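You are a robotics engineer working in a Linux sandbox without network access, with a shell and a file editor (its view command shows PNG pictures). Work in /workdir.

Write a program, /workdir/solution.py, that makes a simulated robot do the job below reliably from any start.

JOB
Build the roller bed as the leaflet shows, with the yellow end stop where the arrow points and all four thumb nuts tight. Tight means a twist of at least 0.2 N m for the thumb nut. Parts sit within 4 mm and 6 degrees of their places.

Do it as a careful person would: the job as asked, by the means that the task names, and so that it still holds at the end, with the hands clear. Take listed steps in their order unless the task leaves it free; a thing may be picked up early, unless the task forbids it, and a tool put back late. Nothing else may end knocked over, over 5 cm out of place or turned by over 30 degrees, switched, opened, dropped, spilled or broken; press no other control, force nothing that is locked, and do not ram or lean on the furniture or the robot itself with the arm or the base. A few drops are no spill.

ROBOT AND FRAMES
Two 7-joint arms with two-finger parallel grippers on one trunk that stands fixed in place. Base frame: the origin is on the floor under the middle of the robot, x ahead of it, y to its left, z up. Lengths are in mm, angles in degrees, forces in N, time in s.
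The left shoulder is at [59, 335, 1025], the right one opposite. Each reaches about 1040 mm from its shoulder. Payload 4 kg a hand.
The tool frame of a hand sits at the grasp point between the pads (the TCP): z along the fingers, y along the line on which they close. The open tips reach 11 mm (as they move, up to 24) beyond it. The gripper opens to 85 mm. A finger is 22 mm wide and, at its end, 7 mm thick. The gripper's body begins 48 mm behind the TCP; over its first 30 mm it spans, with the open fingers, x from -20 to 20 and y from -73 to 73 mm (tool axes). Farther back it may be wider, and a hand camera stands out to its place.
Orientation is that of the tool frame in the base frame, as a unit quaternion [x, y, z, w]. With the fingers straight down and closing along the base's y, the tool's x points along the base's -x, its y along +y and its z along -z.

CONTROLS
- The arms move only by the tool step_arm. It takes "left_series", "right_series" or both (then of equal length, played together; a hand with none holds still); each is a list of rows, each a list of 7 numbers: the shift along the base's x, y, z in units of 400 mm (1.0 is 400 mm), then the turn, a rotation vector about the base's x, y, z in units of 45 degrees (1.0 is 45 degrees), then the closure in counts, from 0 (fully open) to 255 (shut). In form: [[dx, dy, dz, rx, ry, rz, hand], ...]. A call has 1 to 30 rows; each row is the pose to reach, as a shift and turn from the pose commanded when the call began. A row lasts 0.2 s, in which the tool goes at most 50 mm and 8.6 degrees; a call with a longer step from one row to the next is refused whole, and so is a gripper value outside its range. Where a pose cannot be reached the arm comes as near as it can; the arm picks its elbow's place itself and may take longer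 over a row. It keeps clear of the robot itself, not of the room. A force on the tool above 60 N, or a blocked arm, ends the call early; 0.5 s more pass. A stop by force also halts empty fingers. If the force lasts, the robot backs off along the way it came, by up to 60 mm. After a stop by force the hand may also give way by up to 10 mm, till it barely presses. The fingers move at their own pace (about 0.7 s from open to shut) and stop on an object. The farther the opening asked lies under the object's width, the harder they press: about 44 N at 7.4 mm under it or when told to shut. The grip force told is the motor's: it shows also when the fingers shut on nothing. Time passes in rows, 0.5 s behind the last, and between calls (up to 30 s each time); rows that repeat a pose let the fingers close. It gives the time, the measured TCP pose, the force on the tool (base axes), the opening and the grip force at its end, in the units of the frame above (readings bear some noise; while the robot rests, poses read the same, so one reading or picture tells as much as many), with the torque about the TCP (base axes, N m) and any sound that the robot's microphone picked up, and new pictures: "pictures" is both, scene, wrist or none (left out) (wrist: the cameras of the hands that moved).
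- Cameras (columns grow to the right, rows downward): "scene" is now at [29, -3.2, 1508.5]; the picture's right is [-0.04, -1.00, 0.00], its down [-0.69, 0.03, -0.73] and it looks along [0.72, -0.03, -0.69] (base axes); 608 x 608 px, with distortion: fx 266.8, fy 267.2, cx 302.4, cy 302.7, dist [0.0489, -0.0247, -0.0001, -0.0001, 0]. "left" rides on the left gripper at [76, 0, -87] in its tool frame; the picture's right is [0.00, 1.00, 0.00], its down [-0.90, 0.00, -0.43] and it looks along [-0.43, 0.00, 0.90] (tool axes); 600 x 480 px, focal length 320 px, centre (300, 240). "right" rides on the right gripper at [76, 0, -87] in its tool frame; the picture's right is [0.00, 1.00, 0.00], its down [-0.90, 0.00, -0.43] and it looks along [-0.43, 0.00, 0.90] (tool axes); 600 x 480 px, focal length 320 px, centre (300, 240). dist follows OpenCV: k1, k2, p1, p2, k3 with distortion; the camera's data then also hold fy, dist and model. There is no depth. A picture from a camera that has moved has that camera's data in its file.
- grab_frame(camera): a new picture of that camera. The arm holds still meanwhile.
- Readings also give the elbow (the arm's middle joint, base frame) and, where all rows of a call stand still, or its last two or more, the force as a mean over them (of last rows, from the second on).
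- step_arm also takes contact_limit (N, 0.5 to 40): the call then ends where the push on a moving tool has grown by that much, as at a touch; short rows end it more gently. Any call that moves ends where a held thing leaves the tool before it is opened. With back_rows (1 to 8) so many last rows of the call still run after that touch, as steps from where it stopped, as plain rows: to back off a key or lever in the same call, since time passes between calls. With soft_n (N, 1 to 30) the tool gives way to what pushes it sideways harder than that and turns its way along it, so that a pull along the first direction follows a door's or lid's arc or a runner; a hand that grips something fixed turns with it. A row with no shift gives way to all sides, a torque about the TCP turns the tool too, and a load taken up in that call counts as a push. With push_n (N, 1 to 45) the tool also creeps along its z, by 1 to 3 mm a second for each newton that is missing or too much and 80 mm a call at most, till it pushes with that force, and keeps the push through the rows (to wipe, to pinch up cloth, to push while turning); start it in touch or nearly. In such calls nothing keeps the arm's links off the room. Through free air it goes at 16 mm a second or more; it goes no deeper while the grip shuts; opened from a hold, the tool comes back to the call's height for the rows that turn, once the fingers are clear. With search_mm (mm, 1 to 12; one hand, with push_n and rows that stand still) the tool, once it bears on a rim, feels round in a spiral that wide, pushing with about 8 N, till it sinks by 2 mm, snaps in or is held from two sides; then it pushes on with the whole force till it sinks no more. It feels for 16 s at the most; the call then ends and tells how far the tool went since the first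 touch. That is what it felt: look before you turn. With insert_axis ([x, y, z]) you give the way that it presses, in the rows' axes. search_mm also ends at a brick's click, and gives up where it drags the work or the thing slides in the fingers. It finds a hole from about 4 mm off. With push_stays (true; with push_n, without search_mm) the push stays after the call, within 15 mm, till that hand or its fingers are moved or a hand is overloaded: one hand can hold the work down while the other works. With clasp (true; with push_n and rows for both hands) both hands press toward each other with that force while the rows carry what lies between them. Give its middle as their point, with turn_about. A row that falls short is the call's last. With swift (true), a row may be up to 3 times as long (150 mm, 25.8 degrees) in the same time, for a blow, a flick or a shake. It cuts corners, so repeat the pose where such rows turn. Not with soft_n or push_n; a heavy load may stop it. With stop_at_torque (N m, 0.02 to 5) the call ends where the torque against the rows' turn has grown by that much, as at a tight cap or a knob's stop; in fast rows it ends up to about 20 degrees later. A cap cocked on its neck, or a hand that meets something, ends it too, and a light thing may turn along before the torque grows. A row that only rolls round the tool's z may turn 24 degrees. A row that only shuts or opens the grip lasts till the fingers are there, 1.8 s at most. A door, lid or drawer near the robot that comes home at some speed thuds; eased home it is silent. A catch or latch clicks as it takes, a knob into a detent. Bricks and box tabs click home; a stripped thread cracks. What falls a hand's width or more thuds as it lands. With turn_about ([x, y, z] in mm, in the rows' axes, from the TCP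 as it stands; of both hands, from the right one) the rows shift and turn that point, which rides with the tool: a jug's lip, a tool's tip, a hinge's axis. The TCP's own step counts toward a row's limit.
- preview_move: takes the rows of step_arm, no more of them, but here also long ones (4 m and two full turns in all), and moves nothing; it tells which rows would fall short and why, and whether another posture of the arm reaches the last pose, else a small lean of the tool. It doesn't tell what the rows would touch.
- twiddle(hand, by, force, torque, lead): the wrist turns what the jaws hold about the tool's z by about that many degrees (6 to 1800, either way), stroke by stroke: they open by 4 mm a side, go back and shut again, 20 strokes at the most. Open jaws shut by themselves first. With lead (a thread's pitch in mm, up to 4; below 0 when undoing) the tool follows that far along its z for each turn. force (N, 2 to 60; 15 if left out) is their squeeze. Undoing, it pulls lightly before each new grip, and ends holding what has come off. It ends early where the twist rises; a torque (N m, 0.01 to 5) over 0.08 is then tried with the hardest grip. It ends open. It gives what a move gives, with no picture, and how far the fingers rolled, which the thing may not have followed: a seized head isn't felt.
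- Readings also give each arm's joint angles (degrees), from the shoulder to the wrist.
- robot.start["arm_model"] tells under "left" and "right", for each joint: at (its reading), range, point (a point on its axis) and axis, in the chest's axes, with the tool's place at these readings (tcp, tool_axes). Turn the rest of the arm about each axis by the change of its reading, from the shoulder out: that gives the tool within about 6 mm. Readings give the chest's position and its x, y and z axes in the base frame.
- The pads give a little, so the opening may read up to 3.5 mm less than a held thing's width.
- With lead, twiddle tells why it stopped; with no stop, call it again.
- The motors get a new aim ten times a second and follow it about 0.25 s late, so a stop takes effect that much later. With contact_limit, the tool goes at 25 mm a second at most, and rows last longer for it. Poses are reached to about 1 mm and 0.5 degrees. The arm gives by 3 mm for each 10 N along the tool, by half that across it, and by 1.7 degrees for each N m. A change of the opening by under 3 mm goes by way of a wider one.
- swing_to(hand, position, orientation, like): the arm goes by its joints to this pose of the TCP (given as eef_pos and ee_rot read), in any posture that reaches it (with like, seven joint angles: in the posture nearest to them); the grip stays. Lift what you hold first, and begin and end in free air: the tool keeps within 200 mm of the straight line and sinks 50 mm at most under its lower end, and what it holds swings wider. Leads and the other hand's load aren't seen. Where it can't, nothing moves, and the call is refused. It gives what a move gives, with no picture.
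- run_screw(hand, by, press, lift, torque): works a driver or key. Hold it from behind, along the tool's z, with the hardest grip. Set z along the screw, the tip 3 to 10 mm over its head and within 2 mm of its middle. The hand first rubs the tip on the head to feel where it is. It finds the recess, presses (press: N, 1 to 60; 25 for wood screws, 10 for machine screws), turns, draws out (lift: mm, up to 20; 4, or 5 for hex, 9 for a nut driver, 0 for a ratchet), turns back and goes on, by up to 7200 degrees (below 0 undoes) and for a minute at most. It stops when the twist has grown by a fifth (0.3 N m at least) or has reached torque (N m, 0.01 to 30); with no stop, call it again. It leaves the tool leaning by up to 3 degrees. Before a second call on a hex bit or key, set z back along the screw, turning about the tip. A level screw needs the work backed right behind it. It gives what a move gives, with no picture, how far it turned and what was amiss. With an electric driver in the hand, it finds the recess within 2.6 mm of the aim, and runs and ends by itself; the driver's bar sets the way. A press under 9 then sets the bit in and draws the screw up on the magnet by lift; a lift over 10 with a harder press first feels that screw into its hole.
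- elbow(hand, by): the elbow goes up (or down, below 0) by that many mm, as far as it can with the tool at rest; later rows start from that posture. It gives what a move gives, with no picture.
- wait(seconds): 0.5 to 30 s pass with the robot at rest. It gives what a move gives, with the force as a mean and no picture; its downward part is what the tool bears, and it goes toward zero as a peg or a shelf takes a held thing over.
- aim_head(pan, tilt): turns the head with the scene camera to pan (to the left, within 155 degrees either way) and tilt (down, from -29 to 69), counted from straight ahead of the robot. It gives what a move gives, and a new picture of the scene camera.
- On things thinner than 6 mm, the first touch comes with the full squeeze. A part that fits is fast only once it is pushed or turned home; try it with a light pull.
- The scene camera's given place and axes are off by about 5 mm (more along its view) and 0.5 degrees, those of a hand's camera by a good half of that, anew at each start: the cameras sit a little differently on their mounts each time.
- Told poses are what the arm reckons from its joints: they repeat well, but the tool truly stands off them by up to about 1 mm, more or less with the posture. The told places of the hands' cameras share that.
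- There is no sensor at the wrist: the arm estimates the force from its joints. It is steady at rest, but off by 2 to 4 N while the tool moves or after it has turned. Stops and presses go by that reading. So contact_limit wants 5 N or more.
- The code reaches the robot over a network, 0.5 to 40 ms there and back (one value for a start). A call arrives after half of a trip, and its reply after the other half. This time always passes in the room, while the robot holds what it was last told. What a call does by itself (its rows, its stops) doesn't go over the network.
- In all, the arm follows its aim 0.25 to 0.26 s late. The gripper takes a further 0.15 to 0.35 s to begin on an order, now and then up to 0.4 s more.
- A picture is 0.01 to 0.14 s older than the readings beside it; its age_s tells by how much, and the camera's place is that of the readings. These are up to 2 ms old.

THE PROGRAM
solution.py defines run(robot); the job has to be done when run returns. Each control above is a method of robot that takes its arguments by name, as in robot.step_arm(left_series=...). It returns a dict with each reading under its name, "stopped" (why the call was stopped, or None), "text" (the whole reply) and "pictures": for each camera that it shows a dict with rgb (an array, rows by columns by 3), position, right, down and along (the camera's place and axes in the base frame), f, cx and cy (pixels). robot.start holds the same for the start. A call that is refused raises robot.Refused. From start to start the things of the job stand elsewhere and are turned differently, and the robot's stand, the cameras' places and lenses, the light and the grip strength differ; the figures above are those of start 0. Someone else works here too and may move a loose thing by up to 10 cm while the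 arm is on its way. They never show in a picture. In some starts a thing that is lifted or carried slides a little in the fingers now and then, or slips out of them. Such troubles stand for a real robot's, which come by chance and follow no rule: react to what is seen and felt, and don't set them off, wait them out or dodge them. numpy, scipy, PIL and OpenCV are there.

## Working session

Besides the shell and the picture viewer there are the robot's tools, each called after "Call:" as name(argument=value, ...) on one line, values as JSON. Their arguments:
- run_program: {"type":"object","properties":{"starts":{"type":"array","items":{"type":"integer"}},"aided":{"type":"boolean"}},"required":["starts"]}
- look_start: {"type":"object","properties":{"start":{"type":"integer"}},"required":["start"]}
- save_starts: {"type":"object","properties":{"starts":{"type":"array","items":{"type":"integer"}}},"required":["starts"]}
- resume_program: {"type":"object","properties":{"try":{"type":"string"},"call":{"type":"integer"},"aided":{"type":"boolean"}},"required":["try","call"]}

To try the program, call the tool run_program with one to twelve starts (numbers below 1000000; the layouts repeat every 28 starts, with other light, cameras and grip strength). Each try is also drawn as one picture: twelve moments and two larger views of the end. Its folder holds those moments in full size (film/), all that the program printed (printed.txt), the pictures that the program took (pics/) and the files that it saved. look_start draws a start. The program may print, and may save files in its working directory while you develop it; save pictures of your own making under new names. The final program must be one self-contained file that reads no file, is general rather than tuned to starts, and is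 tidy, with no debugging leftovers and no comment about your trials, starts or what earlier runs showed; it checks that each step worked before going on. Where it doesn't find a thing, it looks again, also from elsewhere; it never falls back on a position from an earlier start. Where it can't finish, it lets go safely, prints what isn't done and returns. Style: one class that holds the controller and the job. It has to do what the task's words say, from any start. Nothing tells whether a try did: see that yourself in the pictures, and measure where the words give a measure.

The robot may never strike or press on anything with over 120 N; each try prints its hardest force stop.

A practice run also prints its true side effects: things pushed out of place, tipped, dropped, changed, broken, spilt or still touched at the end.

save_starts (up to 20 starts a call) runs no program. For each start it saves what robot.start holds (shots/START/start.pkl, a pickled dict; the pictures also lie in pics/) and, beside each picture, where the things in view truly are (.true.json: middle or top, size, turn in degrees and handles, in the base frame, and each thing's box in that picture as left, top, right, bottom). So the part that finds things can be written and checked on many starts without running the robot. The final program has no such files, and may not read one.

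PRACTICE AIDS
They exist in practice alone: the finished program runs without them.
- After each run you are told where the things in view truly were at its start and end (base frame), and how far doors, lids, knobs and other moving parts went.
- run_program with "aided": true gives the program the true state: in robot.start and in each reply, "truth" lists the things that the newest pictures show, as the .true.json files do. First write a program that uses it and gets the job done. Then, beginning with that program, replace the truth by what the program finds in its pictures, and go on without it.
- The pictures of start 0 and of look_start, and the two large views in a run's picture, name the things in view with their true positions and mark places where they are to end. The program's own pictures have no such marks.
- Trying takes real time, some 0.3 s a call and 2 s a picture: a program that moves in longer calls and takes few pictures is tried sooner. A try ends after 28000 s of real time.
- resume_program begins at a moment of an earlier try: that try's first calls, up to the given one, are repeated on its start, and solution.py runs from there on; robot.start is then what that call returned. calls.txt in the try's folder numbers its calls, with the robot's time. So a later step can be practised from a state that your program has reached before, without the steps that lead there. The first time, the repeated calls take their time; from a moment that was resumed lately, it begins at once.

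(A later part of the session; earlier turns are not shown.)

Call:
run_program(starts=[1,2,3,4], aided=true)

```text
start 1: the program ran to its end; ended at 394 s after 188 calls; force stops 0; side effects: bed rail is still touched; picture: runs/021_start1/film.png
truly, at the start (base frame, mm): roller bed base middle [705.0, -26.0, 769.0], turned -93.0 degrees; notched rail middle [673.0, 178.0, 754.0], turned 1.0 degrees; keeper strip middle [722.0, 242.0, 751.0], turned 1.0 degrees; notched rail middle [708.0, -244.0, 754.0], turned 2.0 degrees; keeper strip middle [686.0, -292.0, 751.0], turned -2.0 degrees; roller middle [559.0, 405.0, 759.0], turned -90.0 degrees; roller middle [619.0, 404.0, 759.0], turned -90.0 degrees; roller middle [679.0, 404.0, 759.0], turned -90.0 degrees; roller middle [561.0, -470.0, 759.0], turned -65.0 degrees; roller middle [615.0, -445.0, 759.0], turned -65.0 degrees; roller middle [670.0, -419.0, 759.0], turned -65.0 degrees; end stop middle [554.0, -48.0, 756.0], turned -88.0 degrees; thumb nut middle [660.0, 294.0, 749.0], turned 10.0 degrees; thumb nut middle [744.0, 290.0, 749.0], turned 0.0 degrees; thumb nut middle [782.0, -355.0, 749.0], turned 5.0 degrees; thumb nut middle [881.0, -376.0, 749.0], turned -27.0 degrees
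truly, at the end (base frame, mm): roller bed base middle [705.0, -26.0, 769.0], turned -93.0 degrees; notched rail middle [630.0, -23.0, 785.0], turned -92.0 degrees; keeper strip middle [722.0, 242.0, 751.0], turned 1.0 degrees; notched rail middle [708.0, -244.0, 754.0], turned 2.0 degrees; keeper strip middle [686.0, -292.0, 751.0], turned -2.0 degrees; roller middle [559.0, 405.0, 759.0], turned -90.0 degrees; roller middle [619.0, 404.0, 759.0], turned -90.0 degrees; roller middle [679.0, 404.0, 759.0], turned -90.0 degrees; roller middle [561.0, -470.0, 759.0], turned -65.0 degrees; roller middle [615.0, -445.0, 759.0], turned -65.0 degrees; roller middle [670.0, -419.0, 759.0], turned -65.0 degrees; end stop middle [554.0, -48.0, 756.0], turned -88.0 degrees; thumb nut middle [660.0, 294.0, 749.0], turned 10.0 degrees; thumb nut middle [744.0, 290.0, 749.0], turned 0.0 degrees; thumb nut middle [782.0, -355.0, 749.0], turned 5.0 degrees; thumb nut middle [881.0, -376.0, 749.0], turned -27.0 degrees
{'rose2.5': [1, 1, 1, 1, 1, 1, 1, 1], 'rose4': [1, 1, 1, 1, 1, 1, 1, 1], 'rose4low': [1, 1, 1, 1, 1, 1, 1, 1], 'liss': [1, 1, 1, 1, 1, 1, 1, 1]}

start 2: the program ran to its end; ended at 389 s after 188 calls; force stops 0; side effects: bed rail is still touched; picture: runs/021_start2/film.png
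truly, at the start (base frame, mm): roller bed base middle [697.0, -41.0, 769.0], turned -89.0 degrees; notched rail middle [683.0, 170.0, 754.0], turned 1.0 degrees; keeper strip middle [685.0, 216.0, 751.0], turned 0.0 degrees; notched rail middle [720.0, -244.0, 754.0], turned -2.0 degrees; keeper strip middle [711.0, -294.0, 751.0], turned 0.0 degrees; roller middle [554.0, 375.0, 759.0], turned -84.0 degrees; roller middle [614.0, 381.0, 759.0], turned -84.0 degrees; roller middle [673.0, 388.0, 759.0], turned -84.0 degrees; roller middle [562.0, -437.0, 759.0], turned -107.0 degrees; roller middle [620.0, -455.0, 759.0], turned -107.0 degrees; roller middle [677.0, -472.0, 759.0], turned -107.0 degrees; end stop middle [572.0, -84.0, 756.0], turned -95.0 degrees; thumb nut middle [790.0, 292.0, 749.0], turned -36.0 degrees; thumb nut middle [758.0, 347.0, 749.0], turned 27.0 degrees; thumb nut middle [884.0, -345.0, 749.0], turned -9.0 degrees; thumb nut middle [769.0, -374.0, 749.0], turned -32.0 degrees
truly, at the end (base frame, mm): roller bed base middle [697.0, -41.0, 769.0], turned -89.0 degrees; notched rail middle [622.0, -42.0, 785.0], turned -88.0 degrees; keeper strip middle [685.0, 216.0, 751.0], turned 0.0 degrees; notched rail middle [720.0, -244.0, 754.0], turned -2.0 degrees; keeper strip middle [711.0, -294.0, 751.0], turned 0.0 degrees; roller middle [554.0, 375.0, 759.0], turned -84.0 degrees; roller middle [614.0, 381.0, 759.0], turned -84.0 degrees; roller middle [673.0, 388.0, 759.0], turned -84.0 degrees; roller middle [562.0, -437.0, 759.0], turned -107.0 degrees; roller middle [620.0, -455.0, 759.0], turned -107.0 degrees; roller middle [677.0, -472.0, 759.0], turned -107.0 degrees; end stop middle [572.0, -84.0, 756.0], turned -95.0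 degrees; thumb nut middle [790.0, 292.0, 749.0], turned -36.0 degrees; thumb nut middle [758.0, 347.0, 749.0], turned 27.0 degrees; thumb nut middle [884.0, -345.0, 749.0], turned -9.0 degrees; thumb nut middle [769.0, -374.0, 749.0], turned -32.0 degrees
{'rose2.5': [1, 1, 1, 1, 1, 1, 1, 1], 'rose4': [1, 1, 1, 1, 1, 1, 1, 1], 'rose4low': [1, 1, 1, 1, 1, 1, 1, 1], 'liss': [1, 1, 1, 1, 1, 1, 1, 1]}

start 3: the program ran to its end; ended at 392 s after 188 calls; force stops 0; side effects: bed rail is still touched; picture: runs/021_start3/film.png
truly, at the start (base frame, mm): roller bed base middle [690.0, -32.0, 769.0], turned -94.0 degrees; notched rail middle [777.0, 189.0, 754.0], turned -3.0 degrees; keeper strip middle [778.0, 239.0, 751.0], turned -2.0 degrees; notched rail middle [689.0, -235.0, 754.0], turned 0.0 degrees; keeper strip middle [703.0, -284.0, 751.0], turned 1.0 degrees; roller middle [556.0, 401.0, 759.0], turned -102.0 degrees; roller middle [614.0, 388.0, 759.0], turned -102.0 degrees; roller middle [673.0, 375.0, 759.0], turned -102.0 degrees; roller middle [555.0, -462.0, 759.0], turned -78.0 degrees; roller middle [614.0, -449.0, 759.0], turned -78.0 degrees; roller middle [672.0, -436.0, 759.0], turned -78.0 degrees; end stop middle [540.0, -41.0, 756.0], turned -103.0 degrees; thumb nut middle [779.0, 293.0, 749.0], turned 22.0 degrees; thumb nut middle [866.0, 291.0, 749.0], turned 14.0 degrees; thumb nut middle [834.0, -364.0, 749.0], turned -8.0 degrees; thumb nut middle [756.0, -356.0, 749.0], turned 4.0 degrees
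truly, at the end (base frame, mm): roller bed base middle [690.0, -32.0, 769.0], turned -94.0 degrees; notched rail middle [615.0, -27.0, 785.0], turned -94.0 degrees; keeper strip middle [778.0, 239.0, 751.0], turned -2.0 degrees; notched rail middle [689.0, -235.0, 754.0], turned 0.0 degrees; keeper strip middle [703.0, -284.0, 751.0], turned 1.0 degrees; roller middle [556.0, 401.0, 759.0], turned -102.0 degrees; roller middle [614.0, 388.0, 759.0], turned -102.0 degrees; roller middle [673.0, 375.0, 759.0], turned -102.0 degrees; roller middle [555.0, -462.0, 759.0], turned -78.0 degrees; roller middle [614.0, -449.0, 759.0], turned -78.0 degrees; roller middle [672.0, -436.0, 759.0], turned -78.0 degrees; end stop middle [540.0, -41.0, 756.0], turned -103.0 degrees; thumb nut middle [779.0, 293.0, 749.0], turned 22.0 degrees; thumb nut middle [866.0, 291.0, 749.0], turned 14.0 degrees; thumb nut middle [834.0, -364.0, 749.0], turned -8.0 degrees; thumb nut middle [756.0, -356.0, 749.0], turned 4.0 degrees
{'rose2.5': [1, 1, 1, 1, 1, 1, 1, 1], 'rose4': [1, 1, 1, 1, 1, 1, 1, 1], 'rose4low': [1, 1, 1, 1, 1, 1, 1, 1], 'liss': [1, 1, 1, 1, 1, 1, 1, 1]}

start 4: the program ran to its end; ended at 396 s after 188 calls; force stops 0; side effects: bed rail is still touched; picture: runs/021_start4/film.png
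truly, at the start (base frame, mm): roller bed base middle [716.0, -19.0, 769.0], turned -89.0 degrees; notched rail middle [722.0, 181.0, 754.0], turned 3.0 degrees; keeper strip middle [754.0, 239.0, 751.0], turned -4.0 degrees; notched rail middle [717.0, -228.0, 754.0], turned 1.0 degrees; keeper strip middle [692.0, -293.0, 751.0], turned 2.0 degrees; roller middle [573.0, 387.0, 759.0], turned -73.0 degrees; roller middle [630.0, 405.0, 759.0], turned -73.0 degrees; roller middle [687.0, 423.0, 759.0], turned -73.0 degrees; roller middle [565.0, -436.0, 759.0], turned -104.0 degrees; roller middle [624.0, -450.0, 759.0], turned -104.0 degrees; roller middle [682.0, -464.0, 759.0], turned -104.0 degrees; end stop middle [553.0, 45.0, 756.0], turned -89.0 degrees; thumb nut middle [762.0, 299.0, 749.0], turned -15.0 degrees; thumb nut middle [832.0, 310.0, 749.0], turned 28.0 degrees; thumb nut middle [848.0, -352.0, 749.0], turned 16.0 degrees; roller rest middle [624.0, -450.0, 745.0], turned -104.0 degrees
truly, at the end (base frame, mm): roller bed base middle [716.0, -19.0, 769.0], turned -89.0 degrees; notched rail middle [641.0, -19.0, 785.0], turned -89.0 degrees; keeper strip middle [754.0, 239.0, 751.0], turned -4.0 degrees; notched rail middle [717.0, -228.0, 754.0], turned 1.0 degrees; keeper strip middle [692.0, -293.0, 751.0], turned 2.0 degrees; roller middle [573.0, 387.0, 759.0], turned -73.0 degrees; roller middle [630.0, 405.0, 759.0], turned -73.0 degrees; roller middle [687.0, 423.0, 759.0], turned -73.0 degrees; roller middle [565.0, -436.0, 759.0], turned -104.0 degrees; roller middle [624.0, -450.0, 759.0], turned -104.0 degrees; roller middle [682.0, -464.0, 759.0], turned -104.0 degrees; end stop middle [553.0, 45.0, 756.0], turned -89.0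 degrees; thumb nut middle [762.0, 299.0, 749.0], turned -15.0 degrees; thumb nut middle [832.0, 310.0, 749.0], turned 28.0 degrees; thumb nut middle [848.0, -352.0, 749.0], turned 16.0 degrees; thumb nut middle [753.0, -418.0, 749.0], turned 5.0 degrees
{'rose2.5': [1, 1, 1, 1, 1, 1, 1, 1], 'rose4': [1, 1, 1, 1, 1, 1, 1, 1], 'rose4low': [1, 1, 1, 1, 1, 1, 1, 1], 'liss': [1, 1, 1, 1, 1, 1, 1, 1]}
```

```bash
cd /workdir; W=150 ./lg 021_start1 25 62 'move|misfit|RESULT' ; for s in 1 2 3 4; do grep RESULT runs/021_start$s/log.txt | awk '{printf "%s %s/%s  ", $4, $(NF-2), $(NF-1)} END {print ""}' | fold -w 200; tail -1 runs/021_start$s/log.txt; done
```

```text
25 t54 misfit [0.19 0.28 51.05 0.2 -0.31 49.36] [0.0, 0.2, -0.8]
26 t55 move | l [630.8 -17.6 830.9 -92.5 -14.8] e[-0.1 0.5 -0.2 0.1 -0.3 0.1] F[1.1, 0.8, 0.0] w20.1
27 t62 move | l [630.8 -17.6 821.4 -92.5 -14.8] e[-0.6 0.3 -0.2 0. 0. -0. ] F[-3.1, -0.9, -1.1] w20.1
28 t62 misfit [-0.53 -0.53 36.3 -0.53 -0.48 36.11] [-3.1, -0.9, -1.1]
29 t63 move | l [630.7 -17.9 818. -92.5 -14.8] e[-0.5 0.6 -0.4 0. -0. -0. ] F[-1.8, -0.5, -1.6] w20.1
30 t64 move | l [631.6 -17.9 813.7 -92.7 -14.8] e[-0.4 0. -0.2 0.2 -0.1 0. ] F[-0.4, 1.6, 1.3] w20.1
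31 t71 move | l [631.6 -17.9 809.5 -92.7 -14.8] e[-0.8 -0.4 -0.4 0.1 0. -0.1] F[-0.5, -0.6, -0.5] w20.1
32 t72 move | l [631.6 -17.9 805.5 -92.7 -14.8] e[-0.4 0.6 -0.2 0. -0. -0. ] F[-0.6, 0.0, 0.6] w20.1
33 t72 misfit [-0.49 0.45 19.91 -0.49 0.68 20.25] [-0.6, 0.0, 0.6]
33 t72 RESULT rose2.5 [0.02 0.9 -0.21] -0.4 -0.2 True
34 t73 move | l [630.6 -17.7 818.2 -92.6 -14.9] e[0.1 0.5 -0.1 -0. 0.1 -0. ] F[-1.1, 1.5, -1.3] w20.1
35 t74 move | l [631.5 -17.8 813.9 -92.8 -14.9] e[-0.1 0.3 -0.2 0.3 0.1 -0. ] F[-2.5, -0.4, -1.2] w20.1
36 t81 move | l [631.5 -17.8 809.7 -92.8 -14.9] e[-0.6 -0.3 -0.4 0.2 0.1 -0.1] F[-2.2, 1.7, -2.2] w20.1
37 t82 move | l [631.5 -17.8 805.7 -92.8 -14.9] e[-0.5 0.3 -0.2 0.2 0.1 -0.1] F[-1.1, 0.7, -1.7] w20.1
38 t82 misfit [-0.19 0.23 20.07 -0.19 0.48 20.48] [-1.1, 0.7, -1.7]
38 t82 RESULT rose4 [0.02 0.9 -0.21] -0.4 -0.2 True
39 t84 move | l [630.6 -17.6 818.2 -92.6 -14.8] e[0.2 0.2 -0. -0. -0.1 0.1] F[-2.4, -0.1, -0.8] w20.1
40 t85 move | l [631.5 -17.7 813.9 -92.8 -14.8] e[-0.4 -0.1 -0.2 0.4 -0. -0.1] F[-3.7, -0.1, 1.1] w20.1
41 t92 move | l [631.5 -17.7 811.2 -92.8 -14.8] e[-0.4 -0.4 -0.1 0.2 0.1 -0.1] F[-2.9, 1.0, -1.5] w20.1
42 t93 move | l [631.5 -17.7 807.2 -92.8 -14.8] e[-0.2 0.1 -0.2 0.2 -0. -0. ] F[0.2, 0.8, 0.1] w20.1
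43 t93 misfit [-0.28 0.42 22.05 -0.28 0.75 21.93] [0.2, 0.8, 0.1]
43 t93 RESULT rose4low [0.02 0.9 -0.21] -0.1 -0.2 True
44 t94 move | l [630.7 -17.9 818. -92.6 -14.8] e[0.1 0.3 0.6 -0.1 -0.1 0.1] F[-0.7, 0.4, -1.3] w20.1
45 t95 move | l [631.6 -17.9 813.7 -92.8 -14.8] e[-0.3 0.1 -0.5 0.2 0.1 -0.1] F[-2.4, 0.2, -1.4] w20.1
46 t102 move | l [631.6 -17.9 808.5 -92.8 -14.8] e[-0.8 -0.5 0.5 0.2 -0. -0. ] F[-1.0, -1.2, 1.5] w20.1
47 t103 move | l [631.6 -17.9 804.5 -92.8 -14.8] e[-0.5 -0.5 -0. 0.2 0.1 -0. ] F[-1.1, -1.4, -0.7] w20.1
48 t103 misfit [0.54 0.44 19.48 0.54 0.64 19.36] [-1.1, -1.4, -0.7]
48 t103 RESULT liss [0.02 0.9 -0.21] 0.5 -0.0 True
49 t104 move | l [630.6 -17.8 818.1 -92.6 -14.6] e[0.1 -0.5 0. -0. -0.2 -0. ] F[-1.1, 0.4, -1.5] w20.1
50 t106 move | l [630.1 -18.7 813.8 -92.6 -14.6] e[-0.3 0.6 0.1 0. -0.1 0. ] F[-0.9, 0.3, 0.9] w20.1
51 t112 move | l [630.1 -18.7 809.6 -92.6 -14.6] e[-0. 0.4 0.1 0. -0.1 0. ] F[-0.5, 1.4, -0.7] w20.1
52 t113 move | l [630.1 -18.7 805.6 -92.6 -14.6] e[0.1 0.3 -0.4 0. -0.1 0. ] F[-2.2, 1.5, 0.2] w20.1
53 t113 misfit [0.5 -0.69 20.1 0.5 -0.38 20.34] [-2.2, 1.5, 0.2]
53 t113 RESULT rose2.5 [0.9 -0.38 -0.05] 0.1 -0.4 True
54 t115 move | l [630.8 -17.9 818. -92.6 -14.8] e[0.2 0.3 0.1 -0.1 -0.1 0. ] F[-1.4, -2.1, 0.6] w20.1
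55 t116 move | l [630.4 -18.8 813.7 -92.6 -14.8] e[0. 0.2 0.2 -0. -0. -0. ] F[-0.8, -0.6, -1.0] w20.1
56 t122 move | l [630.4 -18.8 809.5 -92.6 -14.8] e[-0.1 0.5 0. -0. 0. 0. ] F[0.8, 1.7, -0.8] w20.1
57 t124 move | l [630.4 -18.8 805.5 -92.6 -14.8] e[-0.1 0.5 -0.1 0.2 0.1 -0.1] F[-3.5, 2.5, 1.8] w20.1
58 t124 misfit [0.57 -0.43 20.09 0.57 -0.27 20.53] [-3.5, 2.5, 1.8]
58 t124 RESULT rose4 [0.9 -0.38 -0.05] 0.0 -0.1 True
59 t125 move | l [630.6 -17.7 818.1 -92.4 -14.7] e[0.3 0.1 -0.3 -0.2 -0.1 -0. ] F[-2.0, -1.1, -0.1] w20.1
60 t126 move | l [630.2 -18.6 813.8 -92.5 -14.7] e[-0.1 -0. 0. -0.1 0.1 -0.1] F[-1.0, -0.8, -0.9] w20.1
61 t133 move | l [630.2 -18.6 811.1 -92.5 -14.7] e[-0.2 0.3 0. -0.1 0. 0. ] F[0.1, 1.5, -1.9] w20.1
62 t134 move | l [630.2 -18.6 807.1 -92.5 -14.7] e[-0.1 0.1 0.2 -0.1 0. 0. ] F[-0.6, 0.1, 0.9] w20.1
rose2.5 -0.4/-0.2  rose4 -0.4/-0.2  rose4low -0.1/-0.2  liss 0.5/-0.0  rose2.5 0.1/-0.4  rose4 0.0/-0.1  rose4low 0.0/0.2  liss -0.2/0.6  rose2.5 -0.0/0.1  rose4 0.1/-0.1  rose4low -0.1/0.4  liss 0.0/
0.1  rose2.5 -0.3/-0.3  rose4 -0.5/0.4  rose4low -0.5/-0.4  liss 0.3/-0.1  rose2.5 -0.1/0.1  rose4 -0.3/-0.2  rose4low -0.3/-0.2  liss -0.3/0.1  rose2.5 0.1/-0.2  rose4 -0.2/1.0  rose4low 0.2/-0.0  li
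ss -0.6/-0.3  rose2.5 -0.0/-0.0  rose4 0.4/-0.4  rose4low -0.1/0.0  liss -0.5/-0.5  rose2.5 0.3/-0.8  rose4 -0.1/0.0  rose4low 0.1/-0.6  liss -0.1/-0.1  
real 571
rose2.5 -0.5/-0.9  rose4 0.0/0.0  rose4low 0.1/0.1  liss -0.6/-0.3  rose2.5 0.4/-0.2  rose4 0.0/-0.5  rose4low -0.1/-0.5  liss -0.3/-0.2  rose2.5 0.2/0.4  rose4 -0.2/0.1  rose4low 0.3/-0.2  liss -0.0/
0.1  rose2.5 -0.5/-0.2  rose4 -0.1/-0.2  rose4low 0.2/-0.3  liss 0.4/-0.4  rose2.5 0.1/-0.1  rose4 -0.3/-0.0  rose4low -0.5/0.0  liss -0.4/0.3  rose2.5 0.2/0.2  rose4 0.2/-0.5  rose4low 0.2/0.5  liss 
-0.2/-0.2  rose2.5 -0.3/0.1  rose4 0.0/0.2  rose4low -0.2/-0.1  liss -0.1/-0.3  rose2.5 0.1/0.0  rose4 -0.2/0.0  rose4low -0.4/-0.2  liss -0.3/-0.4  
real 583
rose2.5 0.0/0.3  rose4 0.2/0.0  rose4low -0.2/-0.1  liss 0.2/-0.4  rose2.5 0.3/0.1  rose4 0.3/-0.5  rose4low -0.0/0.2  liss -0.1/-0.2  rose2.5 0.1/-0.1  rose4 0.3/0.2  rose4low -0.2/-0.5  liss -0.4/-0
.3  rose2.5 -0.4/-0.3  rose4 -0.4/-0.3  rose4low -0.0/-0.6  liss 0.3/-0.4  rose2.5 -0.6/-0.3  rose4 -0.1/-0.3  rose4low 0.3/-0.5  liss -0.8/0.2  rose2.5 0.0/0.0  rose4 -0.1/-0.2  rose4low -0.1/-0.3  l
iss -0.3/0.1  rose2.5 -0.4/0.3  rose4 0.2/0.3  rose4low -0.1/-0.4  liss -0.5/0.1  rose2.5 -0.4/-0.4  rose4 -0.3/-0.4  rose4low -0.8/-0.2  liss 0.1/-0.1  
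real 588
rose2.5 -0.1/1.5  rose4 -0.7/-0.2  rose4low -0.7/-0.4  liss -0.4/-0.1  rose2.5 0.2/-0.3  rose4 -0.9/-0.4  rose4low 0.0/-0.1  liss 0.1/0.1  rose2.5 -0.2/-0.2  rose4 0.3/-0.7  rose4low -0.5/0.1  liss -0
.1/0.1  rose2.5 -0.4/-0.5  rose4 -0.5/-0.1  rose4low -0.0/0.4  liss -0.5/0.3  rose2.5 -0.7/-0.5  rose4 -0.6/-0.5  rose4low -0.8/-0.5  liss -0.6/-0.7  rose2.5 -0.1/-0.1  rose4 -0.3/-0.3  rose4low -0.2/
-0.3  liss 0.3/-0.0  rose2.5 -0.1/-0.0  rose4 -0.1/-0.6  rose4low -0.5/0.0  liss -0.3/-0.9  rose2.5 -0.2/-0.2  rose4 -0.2/-0.4  rose4low -0.3/-0.2  liss -0.7/-0.3  
real 585
```

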